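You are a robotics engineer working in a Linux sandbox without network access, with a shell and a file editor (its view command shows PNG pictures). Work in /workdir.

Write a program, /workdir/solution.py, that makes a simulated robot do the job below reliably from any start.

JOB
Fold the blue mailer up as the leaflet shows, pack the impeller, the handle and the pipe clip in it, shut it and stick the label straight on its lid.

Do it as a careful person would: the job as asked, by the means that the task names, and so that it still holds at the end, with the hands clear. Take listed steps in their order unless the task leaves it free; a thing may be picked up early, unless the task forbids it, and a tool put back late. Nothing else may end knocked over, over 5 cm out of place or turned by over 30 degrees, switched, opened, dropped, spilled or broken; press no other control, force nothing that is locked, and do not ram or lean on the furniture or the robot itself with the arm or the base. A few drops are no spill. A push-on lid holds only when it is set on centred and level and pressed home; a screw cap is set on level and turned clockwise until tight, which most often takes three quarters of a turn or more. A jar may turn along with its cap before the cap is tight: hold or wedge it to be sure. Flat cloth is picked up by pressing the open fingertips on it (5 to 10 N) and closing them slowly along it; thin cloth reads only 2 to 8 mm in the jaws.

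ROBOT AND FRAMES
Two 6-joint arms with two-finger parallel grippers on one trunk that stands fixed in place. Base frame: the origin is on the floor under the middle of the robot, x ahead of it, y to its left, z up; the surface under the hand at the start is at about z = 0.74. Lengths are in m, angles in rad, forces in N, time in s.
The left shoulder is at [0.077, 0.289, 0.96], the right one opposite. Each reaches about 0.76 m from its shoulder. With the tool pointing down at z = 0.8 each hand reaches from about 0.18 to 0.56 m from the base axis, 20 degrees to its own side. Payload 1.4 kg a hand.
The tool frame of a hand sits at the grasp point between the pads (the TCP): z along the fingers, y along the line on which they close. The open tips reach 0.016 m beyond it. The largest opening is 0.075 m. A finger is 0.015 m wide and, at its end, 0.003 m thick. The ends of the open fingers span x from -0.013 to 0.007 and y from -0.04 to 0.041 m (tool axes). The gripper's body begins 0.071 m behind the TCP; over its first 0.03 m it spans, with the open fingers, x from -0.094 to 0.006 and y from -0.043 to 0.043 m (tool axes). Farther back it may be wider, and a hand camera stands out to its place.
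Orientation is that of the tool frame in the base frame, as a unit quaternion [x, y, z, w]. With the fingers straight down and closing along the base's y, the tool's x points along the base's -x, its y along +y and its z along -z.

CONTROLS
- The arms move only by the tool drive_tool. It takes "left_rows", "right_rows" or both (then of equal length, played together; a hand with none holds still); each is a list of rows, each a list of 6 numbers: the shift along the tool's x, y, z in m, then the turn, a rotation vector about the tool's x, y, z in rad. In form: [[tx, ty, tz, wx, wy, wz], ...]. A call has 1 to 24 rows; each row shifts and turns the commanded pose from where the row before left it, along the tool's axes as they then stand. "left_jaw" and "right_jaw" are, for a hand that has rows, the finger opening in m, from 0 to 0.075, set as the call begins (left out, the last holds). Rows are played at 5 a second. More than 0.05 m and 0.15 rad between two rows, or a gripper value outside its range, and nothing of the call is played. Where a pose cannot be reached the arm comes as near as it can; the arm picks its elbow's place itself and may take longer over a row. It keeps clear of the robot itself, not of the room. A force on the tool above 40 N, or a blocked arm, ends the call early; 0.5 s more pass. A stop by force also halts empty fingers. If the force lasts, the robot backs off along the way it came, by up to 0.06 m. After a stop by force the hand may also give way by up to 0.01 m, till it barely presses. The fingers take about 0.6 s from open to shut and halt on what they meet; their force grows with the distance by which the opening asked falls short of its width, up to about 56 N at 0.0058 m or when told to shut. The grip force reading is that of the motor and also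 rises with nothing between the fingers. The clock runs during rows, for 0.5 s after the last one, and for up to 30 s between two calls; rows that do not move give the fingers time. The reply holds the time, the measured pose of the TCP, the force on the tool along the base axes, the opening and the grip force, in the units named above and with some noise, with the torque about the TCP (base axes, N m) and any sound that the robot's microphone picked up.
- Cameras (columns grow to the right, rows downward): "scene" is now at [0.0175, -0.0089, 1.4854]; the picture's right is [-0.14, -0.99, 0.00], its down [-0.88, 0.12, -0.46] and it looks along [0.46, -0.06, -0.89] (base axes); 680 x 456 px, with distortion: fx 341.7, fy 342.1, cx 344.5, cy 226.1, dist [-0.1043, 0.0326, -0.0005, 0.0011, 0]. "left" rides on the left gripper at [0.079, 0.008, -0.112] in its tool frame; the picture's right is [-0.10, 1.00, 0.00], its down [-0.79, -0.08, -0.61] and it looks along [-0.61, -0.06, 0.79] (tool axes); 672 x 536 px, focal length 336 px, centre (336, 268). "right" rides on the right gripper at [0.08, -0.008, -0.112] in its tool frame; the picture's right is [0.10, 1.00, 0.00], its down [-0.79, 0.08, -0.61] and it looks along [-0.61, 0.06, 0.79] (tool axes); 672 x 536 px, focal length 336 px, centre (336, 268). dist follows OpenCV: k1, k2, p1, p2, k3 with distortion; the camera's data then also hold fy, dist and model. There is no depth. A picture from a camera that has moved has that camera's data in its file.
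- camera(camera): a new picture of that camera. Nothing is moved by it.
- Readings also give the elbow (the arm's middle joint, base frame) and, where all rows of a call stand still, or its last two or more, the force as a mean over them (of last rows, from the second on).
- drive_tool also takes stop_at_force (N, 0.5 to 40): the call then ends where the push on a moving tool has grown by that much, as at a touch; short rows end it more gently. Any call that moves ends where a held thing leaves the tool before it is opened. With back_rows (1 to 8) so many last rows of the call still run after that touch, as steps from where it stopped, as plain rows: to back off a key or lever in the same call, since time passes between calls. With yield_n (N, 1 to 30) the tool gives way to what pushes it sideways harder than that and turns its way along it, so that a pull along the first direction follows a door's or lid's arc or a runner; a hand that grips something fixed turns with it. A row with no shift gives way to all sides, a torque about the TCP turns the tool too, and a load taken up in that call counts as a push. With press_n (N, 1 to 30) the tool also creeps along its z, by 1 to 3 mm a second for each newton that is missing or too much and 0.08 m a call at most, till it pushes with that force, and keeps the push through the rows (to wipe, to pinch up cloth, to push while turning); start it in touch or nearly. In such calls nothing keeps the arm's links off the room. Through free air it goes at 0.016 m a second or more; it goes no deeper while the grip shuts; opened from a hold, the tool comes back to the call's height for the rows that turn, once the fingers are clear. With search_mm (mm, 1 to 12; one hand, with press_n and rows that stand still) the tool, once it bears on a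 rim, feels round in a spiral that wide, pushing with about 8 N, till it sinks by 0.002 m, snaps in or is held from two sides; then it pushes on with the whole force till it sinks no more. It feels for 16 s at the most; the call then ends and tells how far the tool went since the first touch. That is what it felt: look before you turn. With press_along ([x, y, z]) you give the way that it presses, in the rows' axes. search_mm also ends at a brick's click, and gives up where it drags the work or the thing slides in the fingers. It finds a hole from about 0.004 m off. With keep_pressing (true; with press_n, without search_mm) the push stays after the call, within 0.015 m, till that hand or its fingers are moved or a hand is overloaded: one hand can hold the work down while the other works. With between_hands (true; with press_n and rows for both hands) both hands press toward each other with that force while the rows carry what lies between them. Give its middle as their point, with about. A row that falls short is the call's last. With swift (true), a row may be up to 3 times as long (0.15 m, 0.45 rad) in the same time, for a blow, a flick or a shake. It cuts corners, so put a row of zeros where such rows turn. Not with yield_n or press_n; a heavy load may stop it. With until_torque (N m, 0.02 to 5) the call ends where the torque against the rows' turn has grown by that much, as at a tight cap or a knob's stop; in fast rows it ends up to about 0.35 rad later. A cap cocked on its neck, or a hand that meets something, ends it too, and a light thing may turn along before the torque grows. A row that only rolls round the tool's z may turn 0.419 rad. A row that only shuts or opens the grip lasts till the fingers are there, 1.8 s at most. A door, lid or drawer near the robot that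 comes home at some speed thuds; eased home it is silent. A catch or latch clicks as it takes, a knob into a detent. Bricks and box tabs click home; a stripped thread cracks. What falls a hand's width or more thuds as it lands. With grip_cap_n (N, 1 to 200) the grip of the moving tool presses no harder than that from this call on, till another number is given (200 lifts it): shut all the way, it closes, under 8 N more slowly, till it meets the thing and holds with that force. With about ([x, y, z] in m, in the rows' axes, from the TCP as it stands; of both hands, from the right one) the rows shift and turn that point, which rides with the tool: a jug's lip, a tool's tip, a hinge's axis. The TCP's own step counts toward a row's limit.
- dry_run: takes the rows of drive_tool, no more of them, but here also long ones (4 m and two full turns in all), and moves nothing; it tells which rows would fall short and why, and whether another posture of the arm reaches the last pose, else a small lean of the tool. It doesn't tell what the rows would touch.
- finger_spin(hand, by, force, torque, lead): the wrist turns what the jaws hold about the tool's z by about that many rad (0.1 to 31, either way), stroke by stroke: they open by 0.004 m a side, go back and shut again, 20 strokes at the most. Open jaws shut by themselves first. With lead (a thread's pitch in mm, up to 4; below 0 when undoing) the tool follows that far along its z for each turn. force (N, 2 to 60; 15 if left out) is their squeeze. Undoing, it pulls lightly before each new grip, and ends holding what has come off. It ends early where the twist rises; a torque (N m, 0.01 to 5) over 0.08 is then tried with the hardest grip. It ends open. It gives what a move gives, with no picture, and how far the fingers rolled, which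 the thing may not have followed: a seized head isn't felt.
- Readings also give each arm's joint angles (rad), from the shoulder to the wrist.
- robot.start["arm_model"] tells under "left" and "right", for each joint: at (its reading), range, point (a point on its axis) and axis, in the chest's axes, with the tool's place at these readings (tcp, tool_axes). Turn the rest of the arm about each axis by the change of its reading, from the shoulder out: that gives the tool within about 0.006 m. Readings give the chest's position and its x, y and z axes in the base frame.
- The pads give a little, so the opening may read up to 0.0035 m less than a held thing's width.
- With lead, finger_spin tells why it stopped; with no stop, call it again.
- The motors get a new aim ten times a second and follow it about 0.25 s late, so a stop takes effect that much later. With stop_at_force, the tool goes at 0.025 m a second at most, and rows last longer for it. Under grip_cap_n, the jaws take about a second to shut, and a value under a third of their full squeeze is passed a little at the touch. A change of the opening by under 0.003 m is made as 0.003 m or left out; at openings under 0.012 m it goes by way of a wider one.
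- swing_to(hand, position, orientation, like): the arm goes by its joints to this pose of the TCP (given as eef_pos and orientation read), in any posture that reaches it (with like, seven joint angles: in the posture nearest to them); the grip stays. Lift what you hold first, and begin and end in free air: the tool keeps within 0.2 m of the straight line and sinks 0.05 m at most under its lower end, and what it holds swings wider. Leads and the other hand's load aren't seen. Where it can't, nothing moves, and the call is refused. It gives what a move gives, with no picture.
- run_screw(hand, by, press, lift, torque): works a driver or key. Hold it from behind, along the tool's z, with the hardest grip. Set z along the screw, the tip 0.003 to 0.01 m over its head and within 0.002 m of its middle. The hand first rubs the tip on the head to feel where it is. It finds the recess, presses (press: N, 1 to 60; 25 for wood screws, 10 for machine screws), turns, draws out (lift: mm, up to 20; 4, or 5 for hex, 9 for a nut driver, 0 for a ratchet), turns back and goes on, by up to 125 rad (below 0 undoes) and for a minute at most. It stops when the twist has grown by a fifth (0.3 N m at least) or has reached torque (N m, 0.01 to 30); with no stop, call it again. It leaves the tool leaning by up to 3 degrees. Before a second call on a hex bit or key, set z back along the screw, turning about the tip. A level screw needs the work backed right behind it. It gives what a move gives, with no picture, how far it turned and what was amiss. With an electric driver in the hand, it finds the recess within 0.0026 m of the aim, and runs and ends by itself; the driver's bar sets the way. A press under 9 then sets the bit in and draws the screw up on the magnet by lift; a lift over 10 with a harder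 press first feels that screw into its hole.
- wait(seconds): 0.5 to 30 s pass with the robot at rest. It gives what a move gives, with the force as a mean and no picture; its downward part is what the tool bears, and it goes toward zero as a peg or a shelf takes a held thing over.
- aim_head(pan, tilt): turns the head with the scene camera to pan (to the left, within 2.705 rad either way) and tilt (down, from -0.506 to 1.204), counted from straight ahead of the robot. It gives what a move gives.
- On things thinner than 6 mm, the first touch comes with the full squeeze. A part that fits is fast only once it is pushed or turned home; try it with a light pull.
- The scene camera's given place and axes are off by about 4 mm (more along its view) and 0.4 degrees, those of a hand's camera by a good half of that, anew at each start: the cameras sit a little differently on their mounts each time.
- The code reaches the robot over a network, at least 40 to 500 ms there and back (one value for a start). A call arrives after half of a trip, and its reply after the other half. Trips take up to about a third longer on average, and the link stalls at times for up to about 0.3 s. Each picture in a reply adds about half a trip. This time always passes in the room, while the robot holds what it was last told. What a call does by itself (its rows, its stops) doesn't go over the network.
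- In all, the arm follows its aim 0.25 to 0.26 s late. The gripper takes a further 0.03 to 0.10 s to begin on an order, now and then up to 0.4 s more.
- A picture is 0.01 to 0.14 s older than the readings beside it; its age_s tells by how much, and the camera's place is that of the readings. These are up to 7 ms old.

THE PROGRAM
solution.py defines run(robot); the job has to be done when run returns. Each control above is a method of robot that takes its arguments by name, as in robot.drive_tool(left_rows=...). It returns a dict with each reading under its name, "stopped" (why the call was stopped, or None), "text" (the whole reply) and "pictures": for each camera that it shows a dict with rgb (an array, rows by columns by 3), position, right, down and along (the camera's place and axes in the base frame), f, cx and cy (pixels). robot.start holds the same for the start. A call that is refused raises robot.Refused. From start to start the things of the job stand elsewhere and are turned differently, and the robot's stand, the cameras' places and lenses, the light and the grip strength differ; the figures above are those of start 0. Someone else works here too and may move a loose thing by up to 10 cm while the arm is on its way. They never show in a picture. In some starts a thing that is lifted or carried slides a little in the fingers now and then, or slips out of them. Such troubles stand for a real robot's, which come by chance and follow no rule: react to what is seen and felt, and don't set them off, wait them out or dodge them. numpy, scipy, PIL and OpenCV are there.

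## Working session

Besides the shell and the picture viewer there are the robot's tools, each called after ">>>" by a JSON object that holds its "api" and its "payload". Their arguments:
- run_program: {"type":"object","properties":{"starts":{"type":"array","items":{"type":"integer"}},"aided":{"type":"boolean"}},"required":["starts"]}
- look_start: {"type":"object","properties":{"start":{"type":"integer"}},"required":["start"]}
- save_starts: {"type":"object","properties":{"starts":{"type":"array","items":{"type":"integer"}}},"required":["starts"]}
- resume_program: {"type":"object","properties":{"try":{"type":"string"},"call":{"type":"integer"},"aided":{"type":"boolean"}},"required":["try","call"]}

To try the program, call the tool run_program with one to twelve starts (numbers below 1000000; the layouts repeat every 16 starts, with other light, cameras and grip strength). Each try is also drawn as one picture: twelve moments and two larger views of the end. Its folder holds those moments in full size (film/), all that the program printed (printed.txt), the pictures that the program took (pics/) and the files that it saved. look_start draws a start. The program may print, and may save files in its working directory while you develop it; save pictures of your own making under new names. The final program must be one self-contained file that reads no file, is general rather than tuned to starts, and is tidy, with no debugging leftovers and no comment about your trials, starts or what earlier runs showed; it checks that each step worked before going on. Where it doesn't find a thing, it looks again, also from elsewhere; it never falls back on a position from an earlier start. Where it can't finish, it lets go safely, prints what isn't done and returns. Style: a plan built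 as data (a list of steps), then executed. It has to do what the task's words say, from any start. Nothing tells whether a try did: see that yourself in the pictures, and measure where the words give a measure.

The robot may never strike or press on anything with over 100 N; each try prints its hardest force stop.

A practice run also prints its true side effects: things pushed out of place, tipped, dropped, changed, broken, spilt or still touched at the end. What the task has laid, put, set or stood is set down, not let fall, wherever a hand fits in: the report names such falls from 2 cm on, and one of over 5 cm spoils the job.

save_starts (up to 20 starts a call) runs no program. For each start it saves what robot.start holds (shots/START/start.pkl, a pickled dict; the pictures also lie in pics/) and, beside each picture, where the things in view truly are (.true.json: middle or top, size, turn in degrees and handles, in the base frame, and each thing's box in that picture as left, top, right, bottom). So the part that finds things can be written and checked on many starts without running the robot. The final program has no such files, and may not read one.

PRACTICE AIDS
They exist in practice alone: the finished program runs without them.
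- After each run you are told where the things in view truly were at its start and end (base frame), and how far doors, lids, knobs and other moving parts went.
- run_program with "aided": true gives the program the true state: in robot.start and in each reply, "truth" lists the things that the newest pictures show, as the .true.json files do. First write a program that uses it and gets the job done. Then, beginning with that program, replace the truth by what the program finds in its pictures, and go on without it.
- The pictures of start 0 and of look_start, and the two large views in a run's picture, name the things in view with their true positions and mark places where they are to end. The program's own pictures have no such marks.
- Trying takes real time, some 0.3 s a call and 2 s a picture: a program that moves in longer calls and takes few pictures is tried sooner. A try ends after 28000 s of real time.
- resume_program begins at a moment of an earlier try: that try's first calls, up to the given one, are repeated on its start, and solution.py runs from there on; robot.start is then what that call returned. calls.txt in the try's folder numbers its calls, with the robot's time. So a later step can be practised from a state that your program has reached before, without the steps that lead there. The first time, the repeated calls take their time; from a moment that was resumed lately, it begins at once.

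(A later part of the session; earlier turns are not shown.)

```bash
cd /workdir/src; cat f_fold.py
```

```text
# ---------------------------------------------------------------- folding

ELASTIC, KEPT = 13, 0.63
YIELD = {"front": 0.14, "back": 0.14, "lid": 0.13, "tuck": 0.12}


def settles(top):
    """The angle that a crease keeps after it was held at top degrees."""
    return max(0, KEPT * (top - ELASTIC))


def raised(target, mm):
    return pose(UP * mm * MM) @ target


def beside(rig, hand, target, x, y, z):
    """The target shifted along the mailer's axes, by mm, with y counted toward the hand's own side."""
    return pose(rig.along(x, SIGN[hand] * y, z) * MM) @ target


def park(rig, hand):
    """Take a hand up, and out of the head camera's way."""
    here = rig.arms[hand].goal
    if here[2, 3] < 0.9:
        rig.move(hand, raised(here, (0.9 - here[2, 3]) / MM))
    rig.travel(hand, pose((0.3, SIGN[hand] * 0.42, 1.05), aim(hand, -20, 25)))


def is_down(rig, hand):
    return rig.where(hand)[2] < 100


def hold(rig, hand, x, y, attitude, force=24, z=3, over=None):
    """Press the card to the table. A hand that is over it already needs no new look."""
    def place(up):
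        return rig.spot(hand, x, y, z + up, *attitude)

    if over is None:
        rig.move(hand, [place(125 - z), place(42)], jaw=0)
        rig.look(hand)
    else:
        rig.move(hand, place(over))
    rig.move(hand, place(7), settle=2)
    rig.move(hand, place(0), step=3, force=-4 * UP)
    rig.move(hand, place(0), force=-force * UP)
    rig.mailer.shaken(1.5, 0.5)
    rig.show("hold", hand)


def let_go(rig, hand, rise=100):
    here = rig.arms[hand].goal
    rig.move(hand, here, force=-4 * UP)
    rig.move(hand, raised(here, 12), step=4)
    rig.move(hand, raised(here, rise))
    rig.mailer.shaken(2, 0.7)


class Arc:
    """The way of a fingertip round a crease: x, y on the flat blank, off mm outside the card."""

    def __init__(self, rig, hand, name, x, y, off, attitude):
        self.rig, self.hand, self.name, self.attitude = rig, hand, name, attitude
        self.local = np.array([x, y, -off]) * MM
        panel = PANELS[name]
        self.out = np.cross(UP, panel.axis)
        self.radius = (self.local - panel.point) @ self.out
        self.bias = np.zeros(3)

    def place(self, degrees, beyond=0):
        point = carry(self.rig.mailer.posed(self.name, degrees), self.local + self.out * beyond * MM)
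        axes = aim(self.hand, *self.attitude(degrees)) if callable(self.attitude) else self.attitude
        return pose(point + self.bias, self.rig.mailer.frame[:3, :3] @ axes)

    def push(self, degrees, inward=0):
        axes = self.rig.mailer.posed(self.name, degrees)[:3, :3]
        torque = YIELD.get(self.name, 0.045) * np.clip(degrees / ELASTIC, 0, 1)
        return axes @ (UP * torque / self.radius - self.out * inward)

    def polar(self):
        """How far the fingertip is beyond its place (mm), and the crease's angle that it stands for."""
        tip = carry(inverse(self.rig.mailer.posed(self.name, 0)), self.rig.arms[self.hand].tip[:3, 3] - self.bias)
        tip -= PANELS[self.name].point
        angle = (np.arctan2(tip[2], tip @ self.out) - np.arctan2(self.local[2], self.radius)) / DEG
        return (np.hypot(tip[2], tip @ self.out) - np.hypot(self.local[2], self.radius)) / MM, (angle + 90) % 360 - 90

    def follow(self, start, top, inward=0, stride=22):
        """Push the panel round to top degrees, making up for the arm's give on the way."""
        shift, aimed, now = np.zeros(3), start, start
        for _ in range(int((top - start) / stride) + 7):
            angles = np.linspace(aimed, min(top, now + np.clip(0.6 * (top - now), 5, stride)), 5)[1:]
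            aimed = angles[-1]
            self.rig.move(self.hand, [pose(shift) @ self.place(a) for a in angles], step=6,
                          force=[self.push(a, inward) for a in angles])
            miss = (self.place(aimed) - self.rig.arms[self.hand].tip)[:3, 3]
            if inward:
                radial = self.rig.mailer.posed(self.name, aimed)[:3, :3] @ self.out
                miss -= radial * (miss @ radial)
            shift = np.clip(shift + 0.7 * miss, -0.025, 0.025)
            beyond, now = self.polar()
            self.rig.mailer.expect(self.name, now, 8)
            if VERBOSE: self.rig.call('camera',camera=self.hand); self.rig.show(f"   arc {aimed:.0f} now {now:.0f} b{beyond:.0f}", self.hand)
            if now > top - 1.5 or beyond < -12:
                break
        self.rig.show(f"  arc {aimed:.0f} now {now:.0f} b{beyond:.0f} shift{shift*1e3}", self.hand)
        return now

    def back_to(self, start, end):
        angles = np.linspace(start, end, 2 + int(abs(start - end) / 8))[1:]
        self.rig.mailer.expect(self.name, max(end, settles(start)), 8)
        self.rig.move(self.hand, [self.place(a) for a in angles], step=10)


VERBOSE = 0


def prise_wing(rig, hand, press=7):
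    """Lift a lid wing by pressing on its edge, so that it stays a little off the table."""
    wing = hand + " wing"
    if rig.mailer.angle("back") > 12:
        return
    hold(rig, OTHER[hand], 140, 10, (60, 30, 0))
    arc = Arc(rig, hand, wing, 192, SIGN[hand] * 135.7, 0, aim(hand, 0, 18))
    for top in (21, 25, 30, 35):
        rig.move(hand, [raised(arc.place(0, 10), 70), raised(arc.place(0, 10), 20)], jaw=0, settle=1)
        rig.look(hand)
        rig.move(hand, raised(arc.place(0, 7), 5), settle=2)
        rig.move(hand, raised(arc.place(0, 7), -1), step=2, force=-2 * UP)
        ramp = np.linspace(0.15, 1, 7)
        rig.move(hand, [raised(arc.place(0, 7 - 9 * k), -1) for k in ramp],
                 force=[arc.push(0, press * k) - 2 * UP for k in ramp])
        arc.bias = (rig.arms[hand].tip - arc.place(0))[:3, 3] + UP * 1.5 * MM
        rig.show("edge", hand)
        reached = arc.follow(0, top, press, 12)
        arc.bias = np.zeros(3)
        rig.wait(2)
        rig.move(hand, [arc.place(reached - 3, 16), scoop(rig, hand, 186, 152, 28, 66)], step=7, jaw=0)
        rig.mailer.shaken(2, 1)
        kept = rig.measure(wing, 8, -2, 30, hand, "scene")
        if kept is not None and kept > 4.8:
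            return let_go(rig, OTHER[hand], 40)
    raise Trouble("the lid's wing doesn't come off the table")


def scoop(rig, hand, x, y, z, side):
    """The pose that has the tip of the open hand's lower pad at this place."""
    return rig.spot(hand, x, y, z, 0, 18, side) @ pose((0, -SIGN[hand] * 37.5 * MM, 0))


def lift_back(rig, hand):
    """Slide the lower finger under the wing and the lid, and lift them till the back wall keeps an angle."""
    s = SIGN[hand]
    if rig.mailer.angle("back") > 12:
        return
    hold(rig, OTHER[hand], 22, 22, (90, 12, -34), over=20)
    rig.move(hand, scoop(rig, hand, 186, 152, 22, 66), jaw=75, settle=1)
    rig.look(hand)
    rig.move(hand, scoop(rig, hand, 186, 146, 7, 66), settle=2)
    rig.move(hand, [scoop(rig, hand, 186, y, z, 66) for y, z in ((144, 2), (120, 2))], step=4, force=-1.5 * UP)
    rig.call("camera", camera=hand); rig.show("in", hand)
    rig.move(hand, [scoop(rig, hand, 186, y, z, 67) for y, z in ((105, 6), (85, 8), (64, 9))], step=5,
             force=[rig.along(0, -s * f, 0.5) for f in (0.5, 1, 1.5)])
    rig.call("camera", camera=hand); rig.show("root", hand)
    angles = np.array([10, 20, 32, 44, 54])
    arc = [scoop(rig, hand, 56.5 + 130 * cos(a), 64, 130 * sin(a), min(84, 67 + a)) for a in angles]
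    rig.move(hand, arc, step=6, force=[rig.along(-sin(a), -s * 0.5, cos(a)) * min(1.3, a / 12) for a in angles])
    rig.call("camera", camera=hand); rig.show("up", hand)
    rig.wait(3)
    rig.move(hand, [arc[2], scoop(rig, hand, 182, 70, 28, 76), scoop(rig, hand, 182, 165, 28, 72)], step=10)
    rig.mailer.shaken(3, 1.5)
    rig.mailer.expect("lid", 2, 3)
    rig.mailer.expect(hand + " wing", 8, 4)
    kept = rig.measure("back", 21, 0, 45, "scene", hand)
    if kept is None or kept < 12:
        raise Trouble("the back wall doesn't come off the table")


def behind_lid(rig, hand, lean):
    """Put the fingertips behind the tuck flap, from the side. Returns their way round the back crease."""
    def attitude(a):
        return np.interp(a, [90, 140], [0, 12]), np.interp(a, [90, 140], [lean, 8]), np.interp(a, [90, 140], [72, 52])

    arc = Arc(rig, hand, "back", 258, SIGN[hand] * 58, 15, attitude)
    start = rig.mailer.angle("back") - 2
    rig.move(hand, [beside(rig, hand, arc.place(start), -20, 110, 30), beside(rig, hand, arc.place(start), 0, 36, 16)],
             jaw=0, settle=1)
    rig.look(hand)
    rig.move(hand, arc.place(start), step=10, settle=1)
    return arc, start


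def leave_lid(rig, hand, arc, reached):
    """Let the back wall spring back, and see where it stays."""
    arc.back_to(reached, 72)
    rig.move(hand, [beside(rig, hand, arc.place(72), 0, 75, 30), rig.spot(hand, 30, 230, 190, 0, 10, 40)])
    rig.mailer.expect("lid", 1, 3)
    return rig.measure("back", 86, 60, 102, "scene", hand)


def raise_back(rig, hand):
    """Push the back wall upright by the tuck flap, lay it over the base and press its crease."""
    other, s = OTHER[hand], SIGN[hand]
    if is_down(rig, other):
        arc, start = behind_lid(rig, hand, 15)
        arc.back_to(arc.follow(start, 92, stride=25), 40)
        let_go(rig, other, 50)
        hold(rig, other, 20, 148, (0, 4, 25), force=18)
        start = 40
    else:
        hold(rig, other, 20, 148, (0, 4, 25), force=18)
        arc, start = behind_lid(rig, hand, 15)
    arc.follow(start, 142, stride=25)
    way = [Arc(rig, hand, "back", x, s * y, off, aim(hand, *posture)) for x, y, off, posture in
           ((225, 52, 10, (25, 8, 40)), (185, 46, 6, (45, 10, 25)), (150, 42, 4, (65, 12, 10)), (112, 40, 3, (75, 12, 0)))]
    root = way[-1]
    rig.move(hand, [part.place(a) for part, a in zip(way, (140, 137, 135, 133))], step=10,
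             force=[part.push(135) for part in way])
    for inward in (1, 2, 3.5, 5):
        if root.polar()[0] > 19:
            rig.move(hand, root.place(127), force=root.push(127, inward))
            rig.show(f"inward {inward} {root.polar()[0]:.0f}", hand)
    press = 3
    for _ in range(7):
        rig.move(hand, root.place(147), step=3, force=press * root.push(147) * root.radius / YIELD["back"], rest=8)
        rig.show(f"press {press:.1f} polar {root.polar()[1]:.1f}", hand)
        press = np.clip(press + 0.3 * (148 - root.polar()[1]), 2, 12)
    rig.move(hand, [part.place(125) for part in (*way[::-1], arc)], step=12)
    for side in HANDS:
        rig.mailer.expect(side + " back ear", -8, 5)
    kept = leave_lid(rig, hand, arc, 125)
    let_go(rig, other, 110)
    if kept is None or kept < 78:
        raise Trouble("the back wall doesn't stay upright")


def flatten_wing(rig, hand):
    """Pinch the wing and the lid together, so that the wing clears the side wall later on."""
    def place(out):
        grip = pose(np.array([190, SIGN[hand] * (68 + out), out / 12]) * MM, about("y", 90) @ aim(hand, 90, 55))
        return rig.mailer.poses["lid"] @ grip

    rig.move(hand, [raised(place(110), 30), place(85)], jaw=50, settle=1)
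    rig.look(hand)
    rig.move(hand, place(0), step=12, settle=1)
    rig.move(hand, place(0), jaw=0, rest=8)
    rig.call("camera", camera=hand); rig.show("pinched", hand)
    rig.move(hand, place(0), jaw=40, rest=3)
    rig.move(hand, [place(85), raised(place(120), 30)], step=15)
    rig.mailer.shaken(2, 1)
    rig.mailer.expect("back", rig.mailer.angle("back"), 4)
    rig.measure(hand + " wing", 4, -8, 20, hand, "scene")


def right_back(rig, hand):
    """Undo the lean that the back wall has taken."""
    if rig.mailer.angle("back") < 84:
        arc, start = behind_lid(rig, hand, 25)
        leave_lid(rig, hand, arc, arc.follow(start, 103))


def grip_place(hand, y, radius, lean):
    """The fingertips' pose on the flat front wall, for a grip from its free edge."""
    return pose(np.array([-56.5 - radius, SIGN[hand] * y, 0]) * MM, about("y", -90) @ aim(hand, 90, lean))


def swing_front(rig, hand, grip, start, end, press=3):
    """Turn the gripped front wall about its crease, the table bearing the base."""
    angles = np.linspace(start, end, 2 + int(abs(end - start) / 8))[1:]
    rig.move(hand, [rig.mailer.posed("front", a) @ grip for a in angles], force=-press * UP, step=10)
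    rig.mailer.expect("front", end, 3)


def raise_front(rig, hand):
    """Rock the blank back by its lid, take the front wall out of the air and fold it on the table."""
    other, back = OTHER[hand], rig.mailer.angle("back")
    if rig.mailer.angle("front") > 40:
        return
    lid = Arc(rig, other, "back", 222, SIGN[other] * 10, -5, lambda a: (35, 45, -20))
    grip = grip_place(hand, 45, 36, 32)
    fork = pose(rig.along(-12, 0, 15) * MM) @ rig.mailer.posed("front", 58) @ grip
    rig.move(other, [raised(lid.place(back + 24), 10), lid.place(back + 7)], settle=1)
    rig.move(hand, [pose(rig.along(-32, -SIGN[other] * 20, 50) * MM) @ fork, pose(rig.along(-32, 0, 12) * MM) @ fork], jaw=56, settle=1)
    rig.look(hand)
    rig.move(other, [lid.place(back - a, -a / 4) for a in (0, 10, 20, 30, 40)], step=7)
    rig.call("camera", camera=hand); rig.show("tipped", other)
    rig.move(hand, fork, step=8, settle=1)
    rig.call("camera", camera=hand); rig.show("fork", hand)
    rig.move(hand, fork, jaw=18)
    rig.move(other, [lid.place(back - a) for a in (30, 15, 0, -12)], step=12)
    rig.move(hand, fork, jaw=0, rest=4)
    rig.call("camera", camera=hand); rig.show("shut", hand)
    rig.move(other, rig.spot(other, 40, 210, 200, 0, 10, 30))
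    rig.move(hand, rig.mailer.posed("front", 58) @ grip, force=-3 * UP, step=5)
    rig.call("camera", camera=hand); rig.show("down", hand)
    swing_front(rig, hand, grip, 58, 102)
    rig.wait(5)
    rig.call("camera", camera="scene"); rig.show("over", hand)
    swing_front(rig, hand, grip, 102, 60, 1)
    rig.move(hand, rig.arms[hand].goal, jaw=30, rest=3)
    rig.mailer.shaken(10, 4)
    rig.mailer.expect("back", back - 16, 6)
    kept = rig.measure("front", 55, -5, 80, "scene", hand)
    if kept is None or kept < 40:
        raise Trouble("the front wall doesn't stay up")


def hold_front(rig, hand, y=25, lean=35):
    """Take the front wall by its faces and hold it upright on the table."""
    grip, start = grip_place(hand, y, 38, lean), max(58, rig.mailer.angle("front"))

    def place(back):
        return rig.mailer.posed("front", start) @ grip @ pose((0, 0, -back * MM))

    rig.move(hand, place(55), jaw=40, settle=1)
    rig.look(hand)
    rig.move(hand, place(0), step=10, settle=1)
    rig.move(hand, place(0), jaw=0, rest=4)
    if rig.arms[hand].jaw < MM:
        raise Trouble("the fingers have missed the front wall")
    swing_front(rig, hand, grip, start, max(85, start), 4)
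    bear_down(rig, hand, 10)
    rig.mailer.shaken(4, 2)
    rig.look(hand)
    rig.look("scene")
    rig.mailer.ride(hand)
    rig.show("held", hand)


def survey(rig, hand):
    """Take the hand's camera over its side of the box."""
    rig.move(hand, rig.spot(hand, -8, 100, 135, 90, 12, -10))


def fold_ear(rig, hand, wall):
    """Swing an ear into the box and on, until it rests along the side."""
    def attitude(b):
        if wall == "front":
            return np.interp(b, [0, 30], [75, 90]), 50, np.interp(b, [0, 30, 125, 150], [-12, 0, 0, 8])
        return np.interp(b, [30, 100], [0, -25]), np.interp(b, [30, 100], [7, 0]), np.interp(b, [30, 100], [54, 62])

    arc = Arc(rig, hand, f"{hand} {wall} ear", -92 if wall == "front" else 76, SIGN[hand] * 122, 6, attitude)
    top, kept = 148, rig.mailer.angle(arc.name)
    if arc.name in rig.mailer.settled:
        return
    rig.mailer.expect(arc.name, kept, 4)
    for _ in range(3):
        start = min(40, kept - 24)
        rig.move(hand, [beside(rig, hand, arc.place(start), 0, 48, up) for up in (80, 15)], jaw=0, settle=1)
        rig.look(hand)
        rig.move(hand, arc.place(start), step=10, settle=1)
        reached = arc.follow(start, top)
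        rig.wait(6)
        arc.back_to(reached, 60)
        rig.move(hand, [raised(arc.place(55, 30), 10), raised(arc.place(55, 55), 60)])
        survey(rig, hand)
        rig.mailer.shaken(2, 1)
        rig.mailer.expect("back", rig.mailer.angle("back"), 8)
        kept = rig.measure(arc.name, settles(reached), -12, 110, hand, "scene")
        if kept is None:
            kept = settles(reached)
        if kept > 80:
            return rig.mailer.settle(arc.name, kept, 3)
        top = min(160, reached + 8)
    raise Trouble(f"the {arc.name} springs back to {kept:.0f} degrees")


def bear_down(rig, hand, force):
    rig.move(hand, rig.arms[hand].goal, force=-force * UP)


def astride(rig, hand, y, z, jaw, side):
    """The pose that has the outer of the two fingertips at y, z beside the box."""
    place = rig.spot(hand, np.interp(z, [20, 55], [23, -4]), y, z, 0, np.interp(z, [20, 55], [46, 36]), side)
    return place @ pose((0, -SIGN[hand] * jaw / 2 * MM, 0))


WIPE = ((57, 48, 26, 4), (56, 38, 14, 4), (50, 34, 2, 4), (40, 32, 0, 3.5), (28, 30, 0, 3), (20, 30, 0, 2.5), (19, 30, 0, 2))


def wipe_wall(rig, hand):
    """With the outer finger backing the outer wall, wipe the inner wall down and against it."""
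    shift, arm = np.zeros(3), rig.arms[hand]
    for z, jaw, side, inward in WIPE:
        target = astride(rig, hand, 91, z, jaw, side)
        rig.move(hand, pose(shift) @ target, step=4, swing=4, force=rig.along(0, -SIGN[hand] * inward, -inward), jaw=jaw)
        miss = (target - arm.tip)[:3, 3]
        if z < WIPE[0][0] and miss[2] < -6.5 * MM:
            raise Trouble(f"the {hand} inner wall doesn't go down")
        shift = np.clip(shift + 0.6 * (miss - rig.along(0, 1, 0) * (miss @ rig.along(0, 1, 0))), -0.02, 0.02)
        rig.call("camera", camera=hand); rig.show(f"wipe {z} {jaw} {shift*1e3}", hand)


def leave_wall(rig, hand):
    rig.move(hand, astride(rig, hand, 104, 36, 50, 5), jaw=50, step=6)
    rig.move(hand, [astride(rig, hand, y, z, 75, side) for y, z, side in ((115, 56, 25), (145, 56, 50), (185, 90, 55))],
             jaw=75, step=12)
    rig.call("camera", camera=hand); rig.show(f"left", hand)


def curl_wall(rig, hand, edge, roll):
    """Raise a side's outer wall and roll its inner wall over the ears."""
    s, other, inner = SIGN[hand], OTHER[hand], hand + " inner"
    held, frame = rig.arms[other].goal, rig.mailer.frame

    def rolled(degrees):
        return frame @ pivot(np.array([0, -s * edge * MM, 0]), (s * degrees * DEG, 0, 0)) @ inverse(frame) @ held

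    def finger(total, jaw, lean, side):
        """The pose that has the inner finger on the inner wall, at total degrees from flat."""
        curl = max(0, total - 90) / 2
        point = carry(rig.mailer.posed(inner, curl, curl, min(90, total)), np.array([-4, s * 203, -3]) * MM)
        axes = rig.mailer.frame[:3, :3] @ aim(hand, 0, lean, side)
        return pose(point + axes[:, 1] * s * (jaw / 2 + 2) * MM, axes)

    if rig.mailer.angle(hand + " top") + rig.mailer.angle(inner) > 45:
        rig.move(hand, [astride(rig, hand, 185, z, 60, 52) for z in (110, 50)], jaw=60, settle=1)
        rig.look(hand)
        return rig.move(hand, [astride(rig, hand, y, z, 60, side) for y, z, side in ((140, 46, 48), (115, 54, 42), (92, 57, 36))],
                        step=6, force=rig.along(0, -s * 1.5, -0.5))
    rig.move(hand, rig.spot(hand, 0, 250, 50, 0, 15, 64), jaw=0, settle=1)
    rig.look(hand)
    bear_down(rig, other, 3)
    rig.mailer.ride(None)
    grip = rig.arms[other].q
    rig.move(other, [rolled(roll * k / 3) for k in (1, 2, 3)], force=-2 * UP, swing=3)
    rig.move(hand, rig.spot(hand, 0, 185, 46, 0, 15, 64), step=12)
    rig.move(other, [rolled(roll * k / 3) for k in (2, 1, 0)], force=-4 * UP, swing=3)
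    rig.mailer.holder, rig.mailer.held_at = other, grip
    bear_down(rig, other, 8)
    rig.mailer.shaken(3, 1)
    rig.move(hand, [finger(a, 0, lean, side) for a, lean, side in ((35, 15, 64), (50, 20, 64), (70, 30, 60), (88, 36, 55))],
             step=9, force=rig.along(0, -s * 0.7, 0.5))
    rig.call("camera", camera=hand); rig.show("up", hand)
    rig.move(hand, finger(92, 60, 36, 52), step=10)
    rig.move(hand, finger(100, 60, 36, 52), jaw=60, step=4, rest=3)
    rig.move(hand, [finger(130, 60, 36, 45), finger(158, 60, 36, 36)], step=6, force=rig.along(0, -s * 1.5, -1))


def lock_wall(rig, hand):
    """Pinch the inner wall to the outer one, and ease the pinch while the palm presses the ridge home."""
    arm, clicks = rig.arms[hand], rig.clicks
    for down in (20, 23, 26, 29):
        for up in (3, 4, 4):
            rig.move(hand, raised(arm.tip, up), jaw=0, grip_cap_n=32, force=rig.along(0, -SIGN[hand], 1), rest=9)
            rig.call("camera", camera=hand); rig.show(f"close", hand)
            if arm.jaw < 12 * MM:
                break
        seat = raised(arm.tip, -6)
        with suppress(Trouble):
            rig.move(hand, [seat] * 3, force=[-down * k * UP for k in (0.3, 0.7, 1)], contact=PALM, rest=4)
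            rig.show(f"press {down}", hand)
            rig.move(hand, seat, force=-down * UP, contact=PALM, jaw=13, grip_cap_n=200, rest=5)
        rig.call("camera", camera=hand); rig.show(f"eased", hand)
        with suppress(Trouble):
            rig.move(hand, raised(seat, 6), jaw=20, grip_cap_n=200)
        if rig.clicks >= clicks + 2:
            for name in ("front", "back", *(f"{hand} {name}" for name in ("outer", "top", "inner", "front ear", "back ear"))):
                rig.mailer.settle(name, 89.5, 1)
            return
    leave_wall(rig, hand)
    for name in ("outer", "top", "inner"):
        rig.mailer.expect(f"{hand} {name}", settles(90), 10)
    raise Trouble(f"the tabs of the {hand} wall didn't click")


def hold_wall(rig, hand):
    """Hold the box by a locked side wall, which the fingers may be astride already, and tip it onto its floor."""
    if rig.mailer.holder == hand:
        return
    if not is_down(rig, hand):
        return grip_wall(rig, hand)
    rig.mailer.ride(None)
    rig.move(hand, pose(raised(rig.arms[hand].tip, 5)[:3, 3], astride(rig, hand, 85, 20, 0, -2)[:3, :3]), jaw=7, rest=5)
    bear_down(rig, hand, 6)
    rig.mailer.ride(hand)
    rig.show("wall held", hand)


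def let_wall_go(rig, hand):
    if not is_down(rig, hand):
        return
    if rig.mailer.holder == hand:
        rig.mailer.ride(None)
    here = rig.arms[hand].tip
    rig.move(hand, here, jaw=32, rest=3)
    rig.move(hand, raised(here, 22), step=6)
    rig.move(hand, [beside(rig, hand, here, -25, 0, 66), beside(rig, hand, here, -50, 110, 120)], step=15)
    rig.mailer.shaken(4, 2)


def let_front_go(rig, hand):
    here = rig.arms[hand].goal
    if not is_down(rig, hand):
        return
    if rig.mailer.holder == hand:
        rig.mailer.ride(None)
    rig.move(hand, here, jaw=30, rest=3)
    rig.move(hand, [here @ pose((0, 0, -0.06)), rig.spot(hand, -20, 170, 150, 80, 15, -10)])
    rig.mailer.shaken(4, 2)
    rig.mailer.expect("front", *((87, 3) if "front" in rig.mailer.settled else (55, 6)))
    rig.look(hand)
    rig.look("scene")


def carry_box(rig, hand, x, y, yaw=0):
    """Slide the held box to a place on the table."""
    rig.home, goal = (x, y, yaw), pose((x, y, TABLE), about("z", yaw))
    for _ in range(2):
        change = goal @ inverse(rig.mailer.frame)
        rig.move(hand, raised(change @ rig.arms[hand].goal, 2), step=10, swing=4, loaded=True)
        rig.move(hand, raised(rig.arms[hand].goal, -2), force=-8 * UP, loaded=True)
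        rig.mailer.shaken(3, 1.5)
        rig.look("scene")
        rig.show("carried", hand)
        if rig.is_home(12, 4):
            return
    if not rig.is_home(25, 8):
        raise Trouble("the box doesn't go along with the hand")
```

```bash
cd /workdir/src; cat g_shove.py; cat d_track.py
```

```text
# ---------------------------------------------------------------- sliding the mailer

NEAREST, FARTHEST, LEFTMOST, ON_TABLE = 0.11, 0.63, 0.37, 0.27
SPOTS = [(0, 0, LID_TOP), (30, 0, 3), (180, 0, 3), (0, 122, 3), (0, -122, 3), (-20, 0, 3), (-90, 0, 3)]
EDGES = [((x, s * y, z), (nx, s * ny, 0)) for s in (1, -1) for x, y, z, nx, ny in (
    (52, 205, 0, 1, 0), (-52, 205, 0, -1, 0), (256, 72.6, 0, 0, 1), (190, 135.7, 0, 0, 1), (-83, 137, 0, 0, 1),
    (58, 72, 50, 1, 0), (-58, 72, 50, -1, 0), (42, 90, 50, 0, 1), (-42, 90, 50, 0, 1))]


def to_feeder(rig, points, k=0):
    local = carry(inverse(rig.label.pose), points) - ((OVERHANG + 60) * MM, 0, -0.05)
    return np.linalg.norm(np.maximum(np.abs(local) - (0.06, 0.06, 0.05), 0), axis=1)


def wide_of_robot(points, k):
    """The distance from the robot's plinth, less what the arm gives when it presses."""
    return np.linalg.norm(np.maximum(points[:, ::2] - PLINTH - (0, 0.02), 0), axis=1) - 0.015


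def on_card(rig, point):
    return rig.mailer.distance(carry(rig.mailer.frame, np.multiply([point], MM)))[0] < 0.005


def footing(rig):
    """In the mailer's frame: its rim, the middle of its weight, and the radius at which it rubs on the table."""
    poses = panel_poses(np.eye(4), rig.mailer.creases)
    corners = [carry(poses[name], panel.corners) for name, panel in PANELS.items()]
    areas = [cv2.contourArea(panel.corners[:, :2].astype(np.float32)) for panel in PANELS.values()]
    middle = np.average([points.mean(0) for points in corners], 0, areas) * (1, 1, 0)
    low = np.array([point for point in np.vstack(corners) if point[2] < 0.008])
    rim = np.vstack([carry(poses[name], panel.rim[::4, :3]) for name, panel in PANELS.items()])
    return rim, middle, np.linalg.norm(low - middle, axis=1).mean()


def trespass(rig, rim):
    """By how much the card is too near the robot, the leaflet, the parts or the feeder."""
    return max(0, NEAREST - rim[:, 0].min(), rim[:, 0].max() - FARTHEST, rim[:, 1].max() - LEFTMOST,
               0.015 - to_feeder(rig, rim).min())


def room_along(rig, hand, path, frames, press):
    """The arm's least room up to each pose of a path that it follows while the mailer goes through the frames."""
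    return rig.room(hand, [raised(path[0], 90), *path], 0, partial(to_feeder, rig), wide_of_robot,
                    lambda balls, k: rig.mailer.distance(balls, frames[max(0, k - 1)]) + 0.004 * (press < 5))[1:]


def digs(arm, place, onward):
    """Whether fingertips that rub on the table would wedge themselves on the way from one pose to the next."""
    q, way = arm.posture(place), (onward - place)[:3, 3]
    push = None if q is None else arm.spring(q, way)
    return q is None or -push[2] > 0.8 * push @ way / np.linalg.norm(way)


def follow(rig, frames, points, press):
    """The hand, and its poses, that keep up longest with points (mm) of the mailer as it goes through the frames."""
    best = (0, 0, None, [])
    for lean, heading, hand in product((15, 0, 30, -12), (0, 30, -30, 60, 90, -60), rig.free_hands):
        path = [pose(carry(frame, np.multiply(point, MM)), aim(hand, heading, lean)) for frame, point in zip(frames, points)]
        room = room_along(rig, hand, path, frames, press)
        n = int((room > 0.002).sum())
        if 0 < press < 5:
            n = next((k for k in range(1, n - 1, 2) if digs(rig.arms[hand], path[k], path[k + 1])), n)
        if n and (n, room[n - 1]) > best[:2]:
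            best = (n, room[n - 1], hand, path[:n])
            if n == len(frames) and room[-1] > 0.008:
                break
    return best[2:]


def way_to(rig, goal):
    """The mailer's frames from where it lies to the goal, passing left of the feeder."""
    start, rim = rig.mailer.frame, footing(rig)[0]
    frames, gap = [start, *between(start, goal, 0.025, 0.1)], min(0.015, to_feeder(rig, carry(start, rim)).min() - MM)
    for frame in frames:
        while to_feeder(rig, carry(frame, rim)).min() < gap:
            frame[1, 3] += 0.005
    return frames


def plan_haul(rig, goal):
    """A drag to the goal with each hand on an inner wall: each hand's path, the press, the mailer's frames. Or None."""
    frames, paths = way_to(rig, goal), {}
    for hand, lean, heading in product(HANDS, (5, 15, -5), (0, -30, 30)):
        spot = (30, SIGN[hand] * 200, 3)
        path = [pose(carry(frame, np.multiply(spot, MM)), aim(hand, heading, lean, 8)) for frame in frames]
        if hand not in paths and on_card(rig, spot) and path[0][0, 3] > ON_TABLE and room_along(rig, hand, path, frames, 8)[-1] > 0.004:
            paths[hand] = path
    return (paths, 8, frames) if len(paths) == 2 and off_by(frames[0], goal)[1] < 35 else None


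def plan_push(rig, goal):
    """A push at an edge that turns the mailer toward the goal's heading. As plan_haul."""
    frame, (rim, middle, radius) = rig.mailer.frame, footing(rig)
    wanted = turn_of(goal @ inverse(frame))[2]
    angles = np.linspace(0, wanted, 2 + int(abs(wanted) / 0.1))[:11]
    options, best = [], (0, None)

    def cost(place, angle):
        return abs(wanted - angle) / DEG + 40 * np.linalg.norm(carry(place, middle) - carry(goal, middle))

    for point, out in EDGES:
        lever = np.cross(out, np.multiply(point, MM) - middle)[2]
        if lever * wanted > 0 and on_card(rig, point):
            hub = middle + np.cross(out, UP) * radius ** 2 / lever
            frames = [frame @ pivot(hub, UP * angle) for angle in angles]
            faults = [trespass(rig, carry(place, rim)) + max(0, ON_TABLE - carry(place, np.multiply(point, MM))[0]) * 9
                      for place in frames]
            gains = [cost(frame, 0) - cost(*pair) for pair in zip(frames, angles)] - 1000 * np.maximum.accumulate(faults)
            options.append((gains.max(), point, out, frames[:gains.argmax() + 1], gains))
    for most, point, out, frames, gains in sorted(options, key=lambda option: -option[0]):
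        if most > best[0]:
            press, gaps = (0, (26, 8)) if point[2] else (3, (17, 5))
            frames = [frame, *frames]
            hand, path = follow(rig, frames, [point + np.multiply(out, gaps[k > 0]) for k in range(len(frames))], press)
            if len(path) > 2 and gains[len(path) - 2] > best[0]:
                best = gains[len(path) - 2], ({hand: path}, press, frames[:len(path)])
    return best[1]


def plan_drag(rig, goal):
    """A drag with one hand pressed on the card that takes its middle to the goal's. As plan_haul."""
    start, middle = rig.mailer.frame, footing(rig)[1]
    frames, best = way_to(rig, pose(carry(goal, middle) - carry(start, middle)) @ start), (1, None)
    for spot in SPOTS:
        if on_card(rig, spot) and carry(start, np.multiply(spot, MM))[0] > ON_TABLE and best[0] < len(frames):
            hand, path = follow(rig, frames, [spot] * len(frames), 9)
            if len(path) > best[0]:
                best = len(path), ({hand: path}, 9, frames[:len(path)])
    return best[1]


def slide(rig, paths, press):
    """Take the pressing fingertips along their paths together, pushing as hard as their lag asks for."""
    arms, last = {hand: rig.arms[hand] for hand in paths}, min(map(len, paths.values())) - 1
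    ways = {hand: (path[1] - path[0])[:3, 3] for hand, path in paths.items()}
    pushes = {hand: press * (0.4 * way / np.linalg.norm(way) - UP) for hand, way in ways.items()}
    for k in np.minimum(range(1, last + 5), last):
        commands = {}
        for hand, arm in arms.items():
            target = pose((*paths[hand][k][:2, 3], (arm.tip if press else arm.goal)[2, 3]), paths[hand][k][:3, :3])
            way = between(arm.goal, target, 0.008, 0.1)
            commands[hand] = arm.commands(way, [pushes[hand]] * len(way))
        rig.play(commands, 2, {})
        for hand, arm in arms.items():
            pushes[hand][:2] = np.clip(pushes[hand] + 0.6 * arm.shortfall(), -9, 9)[:2]
        rig.show(f"    {k} "+" ".join(f"{(a.tip-a.goal)[:3,3]*1e3} {pushes[h]} {a.shortfall()[2]:.1f}" for h,a in arms.items()))
        if k == last and all(np.linalg.norm((arm.tip - arm.goal)[:2, 3]) < 4 * MM for arm in arms.values()):
            break


def stroke(rig, paths, press, frames):
    """Come down where the paths begin and follow them, pressing down; then see where the mailer has got to."""
    for hand, path in paths.items():
        rig.show(f"stroke {hand} {press} {carry(inverse(frames[0]),path[0][:3,3])*1e3} {path[0][:3,2]*10} to {frames[-1][:2,3]*1e3} {turn_of(frames[-1])[2]/DEG:.0f}")
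        rig.travel(hand, raised(path[0], 90), jaw=0)
        rig.look(hand)
        paths[hand] = path = [rig.mailer.frame @ inverse(frames[0]) @ place for place in path]
        rig.move(hand, raised(path[0], 9), step=15, settle=1)
        rig.move(hand, [path[0]] * 2, step=3, force=np.outer((min(press, 4), press), -UP))
    slide(rig, paths, press)
    rig.show("  end "+" ".join(f"{(rig.arms[h].tip-rig.arms[h].goal)[:3,3]*1e3}" for h in paths))
    rig.mailer.x[PLACE] = *frames[-1][:2, 3], turn_of(frames[-1])[2]
    for hand, path in paths.items():
        here, way = pose(rig.arms[hand].tip[:3, 3], path[-1][:3, :3]), (path[-1] - path[-2])[:3, 3]
        rig.move(hand, [here, pose(0.012 * UP - 0.008 * way / np.linalg.norm(way) * (press < 5)) @ here], step=4,
                 force=[-press / 4 * UP, (0, 0, 0)])
    for hand in paths:
        park(rig, hand)
    rig.find_again(0.03, 12)
    rig.show("shoved")


def shove(rig, x, y, yaw, within=(12, 3)):
    """Slide the mailer to a place on the table, to within so many mm and degrees."""
    rig.home, goal = (x, y, yaw), pose((x, y, TABLE), about("z", yaw))
    for _ in range(14):
        middle = pose(footing(rig)[1])
        away, turned = np.greater(off_by(rig.mailer.frame @ middle, goal @ middle), within)
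        chosen = ((away or turned) and plan_haul(rig, goal)) or (turned and plan_push(rig, goal)) or (away and plan_drag(rig, goal))
        if not chosen:
            break
        stroke(rig, *chosen)
    if not rig.is_home(*np.multiply(within, 2)):
        raise Trouble("the mailer doesn't slide to its place")
# ---------------------------------------------------------------- seeing

class View:
    """A picture with its lens, its colours evened out, and the camera's pose."""

    def __init__(self, name, picture):
        self.name = name
        self.focus = np.array([picture["f"], picture.get("fy", picture["f"])])
        self.centre = np.array([picture["cx"], picture["cy"]])
        self.dist = np.array(picture.get("dist", np.zeros(5)))
        axes = np.c_[picture["right"], picture["down"], picture["along"]]
        self.told = pose(picture["position"], Rotation.from_matrix(axes).as_matrix())
        self.pose = self.told
        rgb = cv2.GaussianBlur(np.asarray(picture["rgb"]).astype(np.float32), (0, 0), 0.6)
        spread = (rgb.max(2) - rgb.min(2)) / (rgb.max(2) + 1)
        grey = rgb[(spread < 0.3) & (rgb.mean(2) > 70)]
        white = np.median(grey / grey.mean(1)[:, None], 0) if len(grey) > 2000 else np.ones(3)
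        self.rgb = rgb / white.astype(np.float32)
        self.blue = self.rgb[..., 2] - self.rgb[..., 0]
        self.tint = self.blue / (self.rgb[..., 2] + self.rgb[..., 0] + 20)
        self.hidden = np.zeros(self.blue.shape, np.uint8)

    @property
    def eye(self):
        return self.pose[:3, 3]

    def depth(self, points):
        return (points - self.eye) @ self.pose[:3, 2]

    def project(self, points):
        local = (points - self.eye) @ self.pose[:3, :3]
        x, y = (local[:, :2] / np.maximum(local[:, 2:], 0.005)).T
        k1, k2, p1, p2, k3 = self.dist
        r = np.minimum(x * x + y * y, 2.0)
        gain = 1 + k1 * r + k2 * r * r + k3 * r ** 3
        flat = np.c_[x * gain + 2 * p1 * x * y + p2 * (r + 2 * x * x),
                     y * gain + p1 * (r + 2 * y * y) + 2 * p2 * x * y]
        return flat * self.focus + self.centre

    def hide(self, hulls):
        """Mark what the robot's own parts cover."""
        self.hidden[:] = 0
        for corners in hulls:
            corners = corners[self.depth(corners) > 0.015]
            if len(corners) > 2:
                outline = cv2.convexHull(np.clip(self.project(corners), -9000, 9000).astype(np.int32))
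                cv2.fillConvexPoly(self.hidden, outline, 1)
        self.hidden = cv2.dilate(self.hidden, np.ones((7, 7), np.uint8))

    def weigh(self):
        """A coarse map: 1 where the picture is blue, -1 where it isn't, 0 where it can't tell."""
        self.shrink = 4 if self.name in HANDS else 2
        evidence = np.clip((self.tint - 0.17) / 0.08, -1, 1) * (1 - self.hidden)
        evidence[(evidence < 0) & (self.rgb.max(2) < 45)] = 0
        self.evidence = cv2.resize(evidence, None, fx=1 / self.shrink, fy=1 / self.shrink, interpolation=cv2.INTER_AREA)

    def paint(self, mask, corners):
        """Add a convex polygon to a mask of the coarse map's size."""
        depth = self.depth(corners) - 0.02
        if depth.min() < 0:
            after, beyond = np.roll(corners, -1, 0), np.roll(depth, -1)
            cuts = corners + (after - corners) * (depth / (depth - beyond + 1e-12))[:, None]
            corners = np.stack([corners, cuts], 1)[np.c_[depth >= 0, depth * beyond < 0]]
        if len(corners) > 2:
            pixels = (self.project(corners) + 0.5) / self.shrink - 0.5
            cv2.fillConvexPoly(mask, np.round(pixels * 8).astype(np.int32), 1, shift=3)

    def sample(self, image, pixels, outside=0.0, order=1):
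        return map_coordinates(image, [pixels[..., 1], pixels[..., 0]], order=order, cval=outside)

    def covered(self, pixels):
        return self.sample(self.hidden, pixels, 1, 0) > 0

    def blue_ends(self, pixels, normals, radius):
        """How far along each normal the blue ends, the nearest such place within radius, or nan."""
        steps = np.arange(-np.ceil(radius.max()) - 3, np.ceil(radius.max()) + 3.1, 0.5)
        line = pixels[:, None] + normals[:, None] * steps[None, :, None]
        blue, tint, covered = self.sample(self.blue, line), self.sample(self.tint, line), self.covered(line)
        n = len(steps)

        def at(values, k):
            return values[:, 6 + k:n - 6 + k]

        inside = (at(blue, -3) + at(blue, -5)) / 2
        good = (at(tint, -4) > 0.22) & (at(tint, -6) > 0.22) & ~at(covered, -4) & ~at(covered, 4)
        good &= np.minimum(at(tint, 2), at(tint, 4)) < 0.55 * at(tint, -5)
        good &= np.minimum(at(blue, 2), at(blue, 4)) < 0.5 * inside
        slope = [at(blue, k - 1) - at(blue, k + 1) for k in (-1, 0, 1)]
        good &= (slope[1] >= slope[0]) & (slope[1] > slope[2]) & (slope[1] > 0.17 * inside)
        found = steps[6:-6] + 0.25 * (slope[0] - slope[2]) / np.minimum(slope[0] - 2 * slope[1] + slope[2], -1e-3)
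        found = np.where(good & (np.abs(steps[6:-6]) <= radius[:, None]), found, np.inf)
        best = found[np.arange(len(found)), np.abs(found).argmin(1)]
        return np.where(np.isfinite(best), best, np.nan)


PLACE = np.arange(3)
ANGLE = {name: 3 + k for k, name in enumerate(CREASES)}
OFFSET = {hand: 3 + len(CREASES) + 6 * k + np.arange(6) for k, hand in enumerate(HANDS)}
MOUNT = {name: 15 + len(CREASES) + 6 * k + np.arange(6) for k, name in enumerate(HANDS + ("scene",))}
PLAY = np.array([6, 5, 7, 6, 4, 4]) * 1e-3


class Tracker:
    """A Kalman filter over the mailer's place and creases and the errors of arms and cameras.

    It fits the outlines of the panels to the edges of the blue in a picture."""

    def __init__(self, arms):
        self.arms = arms
        sigma = np.full(MOUNT["scene"][-1] + 1, 0.3 * DEG)
        for hand in HANDS:
            sigma[OFFSET[hand]] = 0.02, 0.025, 0.025, 0.025, 0.035, 0.04
            sigma[MOUNT[hand]] = [0.002] * 3 + [0.25 * DEG] * 3
        sigma[MOUNT["scene"]] = [0.003, 0.003, 0.005] + [0.35 * DEG] * 3
        self.x, self.cov = np.zeros(len(sigma)), np.diag(sigma ** 2)
        self.seen_at = {hand: (arms[hand].q, arms[hand].load) for hand in HANDS}
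        self.holder = self.held_at = None
        self.laden, self.settled = set(), set()

    @property
    def frame(self):
        return pose((*self.x[:2], TABLE), turn((0, 0, self.x[2])))

    @property
    def creases(self):
        return self.x[3:3 + len(CREASES)]

    @property
    def poses(self):
        return panel_poses(self.frame, self.creases)

    def posed(self, name, *degrees):
        """The pose that a panel would have with its crease, and those of its forebears, at these angles."""
        angles, crease = self.creases.copy(), name
        for value in degrees:
            angles[CREASES.index(crease)], crease = value * DEG, PANELS[crease].parent
        return panel_poses(self.frame, angles)[name]

    def distance(self, points, frame=None):
        """How far points are from the card, with the mailer as it lies or in another frame."""
        gaps = []
        for name, m in panel_poses(self.frame if frame is None else frame, self.creases).items():
            local = carry(inverse(m), points)
            beside = np.maximum((local @ PANELS[name].normals.T - PANELS[name].reach).max(1), 0)
            gaps.append(np.hypot(beside, local[:, 2]))
        return np.min(gaps, 0) - CARD / 2

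    def angle(self, name):
        return self.x[ANGLE[name]] / DEG

    def doubt(self, name):
        return np.sqrt(self.cov[ANGLE[name], ANGLE[name]]) / DEG

    def loosen(self, index, sigma):
        self.cov[index, index] += np.square(sigma)

    def expect(self, name, degrees, within):
        k = ANGLE[name]
        self.cov[k, :] = self.cov[:, k] = 0
        self.x[k], self.cov[k, k] = degrees * DEG, (within * DEG) ** 2

    def settle(self, name, degrees, within):
        """Note that a crease has its last shape."""
        self.expect(name, degrees, within)
        self.settled.add(name)

    def shaken(self, mm, degrees):
        self.loosen(PLACE, (mm * MM, mm * MM, degrees * DEG))

    def ride(self, hand):
        """From now on the mailer moves with this hand, or with none."""
        self.holder, self.held_at = hand, hand and self.arms[hand].q

    def follow_holder(self):
        if self.holder:
            arm = self.arms[self.holder]
            before, now = (arm.chain(q + arm.offset)[0] for q in (self.held_at, arm.q))
            spin = turn_of(now[:3, :3] @ before[:3, :3].T)[2]
            self.x[:2] = (now[:3, 3] + turn((0, 0, spin)) @ (self.frame - before)[:3, 3])[:2]
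            self.x[2] += spin
            self.held_at = arm.q

    def place_camera(self, view):
        """Put the view where the camera truly is; returns the axes and points of the arm's joints."""
        mount = self.x[MOUNT[view.name]]
        view.pose = view.told @ pose(mount[:3], turn(mount[3:]))
        for hand, arm in self.arms.items():
            arm.offset = self.x[OFFSET[hand]]
        if view.name in HANDS:
            arm = self.arms[view.name]
            true, points, axes = arm.chain(arm.q + arm.offset)
            view.pose = true @ inverse(arm.chain(arm.q)[0]) @ view.pose
            return axes, points

    def prepare(self, view, *hulls):
        if view.name in HANDS:
            arm, (q, load) = self.arms[view.name], self.seen_at[view.name]
            self.loosen(OFFSET[view.name], PLAY * min(1.3, 0.15 + np.linalg.norm(arm.q - q) / 0.5))
            self.loosen(OFFSET[view.name], np.minimum(0.012, 0.25 * np.abs(arm.load - load)))
            self.seen_at[view.name] = arm.q, arm.load
        self.place_camera(view)
        plinth = np.array(list(product((0, PLINTH[0] + 0.008), np.linspace(-0.46, 0.46, 9), PLINTH[1:])))
        hulls = [*hulls] if view.name in HANDS else [*hulls, plinth]
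        for hand, arm in self.arms.items():
            parts, camera = arm.hulls()
            hulls += parts[:3] if hand == view.name else parts + [camera]
        view.hide(hulls)
        view.weigh()

    def outline(self, view, wanted=slice(None)):
        """The rim points that should show as edges: index, place, pixel, normal, pixels per metre."""
        poses = self.poses
        index = np.arange(len(RIM))[wanted]
        m = np.array(list(poses.values()))[RIM_PANEL[index]]
        points = np.einsum("nij,nj->ni", m[:, :3, :3], RIM[index]) + m[:, :3, 3]
        out, face = np.einsum("nij,nj->ni", m[:, :3, :3], RIM_OUT[index]), m[:, :3, 2]
        sight = view.eye - points
        far = np.linalg.norm(sight, axis=1)
        sight /= far[:, None]
        facing = (face * sight).sum(1)
        points = points + face * np.sign(facing)[:, None] * CARD / 2
        across = np.cross(np.cross(out, face), sight)
        across *= (np.sign((across * out).sum(1)) / (np.linalg.norm(across, axis=1) + 1e-9))[:, None]
        pixels = view.project(points)
        along = view.project(points + np.cross(out, face) * MM) - pixels
        normals = along[:, ::-1] * (1, -1) / (np.linalg.norm(along, axis=1)[:, None] + 1e-9)
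        scale = ((view.project(points + across * MM) - pixels) * normals).sum(1) / MM
        normals *= np.sign(scale)[:, None]
        scale = np.abs(scale)
        gap = across * (3 / (scale + 1e-9))[:, None]
        ok = (view.depth(points) > 0.03) & (np.abs(facing) > 0.12) & ~view.covered(pixels)
        ok &= np.abs(first_hit(poses, view.eye, points - gap) - 1) * far < 0.001 + 5 / (scale * np.abs(facing) + 1e-9)
        behind = first_hit(poses, view.eye, points + gap)
        ok &= np.isinf(behind) | (RIM_CUT[index] & ((out * sight).sum(1) * CARD * scale > 1.2) & (behind > 1))
        return index[ok], points[ok], pixels[ok], normals[ok], (across * scale[:, None])[ok]

    def slopes(self, view, index, points, gain):
        """How each edge moves in the picture with each unknown."""
        moment = np.cross(points, gain)

        def turning(axes, pivots):
            return moment @ axes.T + gain @ np.cross(pivots, axes).T

        poses, jac = self.poses, np.zeros((len(index), len(self.x)))
        jac[:, :2] = gain[:, :2]
        jac[:, 2:3] = turning(np.array([[0, 0, 1.0]]), self.frame[:3, 3])
        axes = np.array([poses[n][:3, :3] @ PANELS[n].axis for n in CREASES])
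        pivots = np.array([carry(poses[n], PANELS[n].point) for n in CREASES])
        jac[:, 3:3 + len(CREASES)] = turning(axes, pivots) * RIM_MOVED[index]
        if view.name in HANDS:
            jac[:, OFFSET[view.name]] = -turning(*self.place_camera(view))
        jac[:, MOUNT[view.name]] = -np.c_[gain @ view.pose[:3, :3], turning(view.pose[:3, :3].T, view.eye)]
        return jac

    def fit(self, view, wanted=slice(None), rounds=9):
        """Update from one picture. Returns, for the rim points in view, their index and whether they match."""
        start, prior = self.x.copy(), np.linalg.inv(self.cov)
        information = prior
        for k in range(rounds):
            self.place_camera(view)
            index, points, pixels, normals, gain = self.outline(view, wanted)
            if len(index) < 8:
                return index, np.zeros(len(index), bool)
            jac, scale = self.slopes(view, index, points, gain), np.linalg.norm(gain, axis=1)
            noise = np.hypot(0.5, scale * np.where(RIM_CUT[index], 0.5, 1.2) * MM)
            spread = np.sqrt(((jac @ self.cov) * jac).sum(1)) * 0.6 ** k
            miss = view.blue_ends(pixels, normals, np.clip(3 * spread, 1.5 + 2 * noise, 45))
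            ok = np.isfinite(miss)
            step, loose = np.zeros(len(start)), np.hypot(noise, 0.6 * spread)[ok]
            for _ in range(4):
                weight = 0.25 / noise[ok] ** 2 / (1 + ((miss[ok] - jac[ok] @ step) / loose) ** 2) ** 2
                weight *= (noise[ok] / loose) ** 1
                information = prior + jac[ok].T @ (weight[:, None] * jac[ok])
                step = np.linalg.solve(information, jac[ok].T @ (weight * miss[ok]) + prior @ (start - self.x))
            self.x = self.x + step
        self.cov = np.linalg.inv(information)
        self.place_camera(view)
        return index, np.abs(np.nan_to_num(miss, nan=99)) < 0.7 + 1.5 * noise

    def overlap(self, view, k=None, steps=(0,)):
        """How well the panels cover the blue and nothing else, with unknown k changed by each of the steps."""
        poses, still = self.poses, np.zeros(view.evidence.shape, np.uint8)
        corners = {name: carry(m, PANELS[name].corners) for name, m in poses.items()}
        crease = CREASES[k - 3] if k is not None and k > 2 else None
        moving = [name for name in PANELS if crease is None or hangs_on(name, crease)]
        for name in PANELS.keys() - moving:
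            view.paint(still, corners[name])
        scores = []
        for step in steps:
            if crease:
                panel = PANELS[crease]
                change = pivot(carry(poses[crease], panel.point), poses[crease][:3, :3] @ panel.axis * step)
            else:
                change = pivot(self.frame[:3, 3], (0, 0, step)) if k == 2 else pose(np.eye(3)[k or 0] * step)
            mask = still.copy()
            for name in moving:
                view.paint(mask, carry(change, corners[name]))
            scores.append(cv2.sumElems(view.evidence * mask)[0])
        return np.array(scores)

    def agreement(self, view):
        """The share of blue where the mailer should show bare, or 1 if little of it is in view."""
        masks = np.zeros((2, *view.evidence.shape), np.uint8)
        for name, m in self.poses.items():
            view.paint(masks[int(name in self.laden)], carry(m, PANELS[name].corners))
        seen = view.evidence[masks[0] > masks[1]]
        return (np.maximum(seen, 0).sum() + 100) / (np.abs(seen).sum() + 100)

    def relocate(self, view, xs, ys, yaws):
        """Search the mailer, folded as it is, from a grid of places. Returns how well it fits there."""
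        def score(place):
            self.x[PLACE] = place
            return self.overlap(view)[0]

        def climb(place):
            for size in (1, 0.5, 0.25, 0.12):
                steps = size * np.vstack([np.zeros(3), np.diag([0.03, 0.03, 0.25]), -np.diag([0.03, 0.03, 0.25])])
                for _ in range(6):
                    k = np.argmax([score(place + step) for step in steps])
                    place = place + steps[k]
                    if k == 0:
                        break
            return place

        starts = sorted(product(xs, ys, np.multiply(yaws, DEG)), key=score)[-8:]
        self.x[PLACE] = max((climb(np.array(place)) for place in starts), key=score)
        self.x[2] = (self.x[2] + np.pi) % (2 * np.pi) - np.pi
        self.cov[PLACE, :] = self.cov[:, PLACE] = 0
        self.shaken(8, 3)
        self.update(view)
        return self.agreement(view)

    def surprise(self, view):
        """The one change of the place or of a crease that explains the blue best: gain, unknown, new value."""
        options = []
        for k in (*PLACE, *(ANGLE[name] for name in CREASES if name not in self.settled)):
            if k < 2:
                steps = np.array([-25, -16, -10, -5, 5, 10, 16, 25]) * MM
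            elif k == 2:
                steps = np.array([-9, -5, -2.5, 2.5, 5, 9]) * DEG
            else:
                steps = np.array([-100, -80, -60, -45, -33, -24, -16, -10, -5, 5, 10, 16, 24, 33, 45, 60, 80]) * DEG
                steps = steps[np.abs(self.x[k] + steps - 66 * DEG) < 80 * DEG]
            scores = self.overlap(view, k, np.r_[0, steps])
            gains = scores[1:] - scores[0] - 8 * np.log1p(steps ** 2 / self.cov[k, k]) - 10 * np.abs(steps)
            options.append((gains.max(), k, self.x[k] + steps[gains.argmax()]))
        return max(options)

    def update(self, view):
        """Update from one picture, giving up beliefs that it plainly contradicts. Returns as fit does."""
        start, cov = self.x.copy(), self.cov.copy()
        result = self.fit(view)
        for _ in range(4):
            gain, k, value = self.surprise(view)
            if gain < 0:
                break
            kept, score = (self.x, self.cov), self.overlap(view)[0] + result[1].sum()
            start[k], cov[k, :], cov[:, k] = value, 0, 0
            cov[k, k] = (4 * MM if k < 2 else 2 * DEG if k == 2 else 5 * DEG) ** 2
            self.x, self.cov = start.copy(), cov.copy()
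            other = self.fit(view)
            if self.overlap(view)[0] + other[1].sum() < score + 20:
                self.x, self.cov = kept
                self.place_camera(view)
                break
            result = other
        return result

    def find(self, view, name, low, high):
        """Search a crease's angle between two bounds; returns how many points of its outline show."""
        moved = RIM_MOVED[:, CREASES.index(name)]
        before, scores = self.angle(name), {}
        self.fit(view, ~moved, 6)
        for degrees in np.arange(low, high + 1, 1.5):
            self.x[ANGLE[name]] = degrees * DEG
            index, _, pixels, normals, gain = self.outline(view, moved)
            if len(index):
                radius = 1.5 + 2.5 * MM * np.linalg.norm(gain, axis=1)
                near = np.nan_to_num(1 - (view.blue_ends(pixels, normals, radius) / radius) ** 2)
                scores[degrees] = (near - 0.25).sum()
        if not scores or max(scores.values()) < 3:
            self.expect(name, before, (high - low) / 4)
            return 0
        self.expect(name, max(scores, key=scores.get), 3)
        index, match = self.fit(view)
        return int(match[moved[index]].sum())
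```

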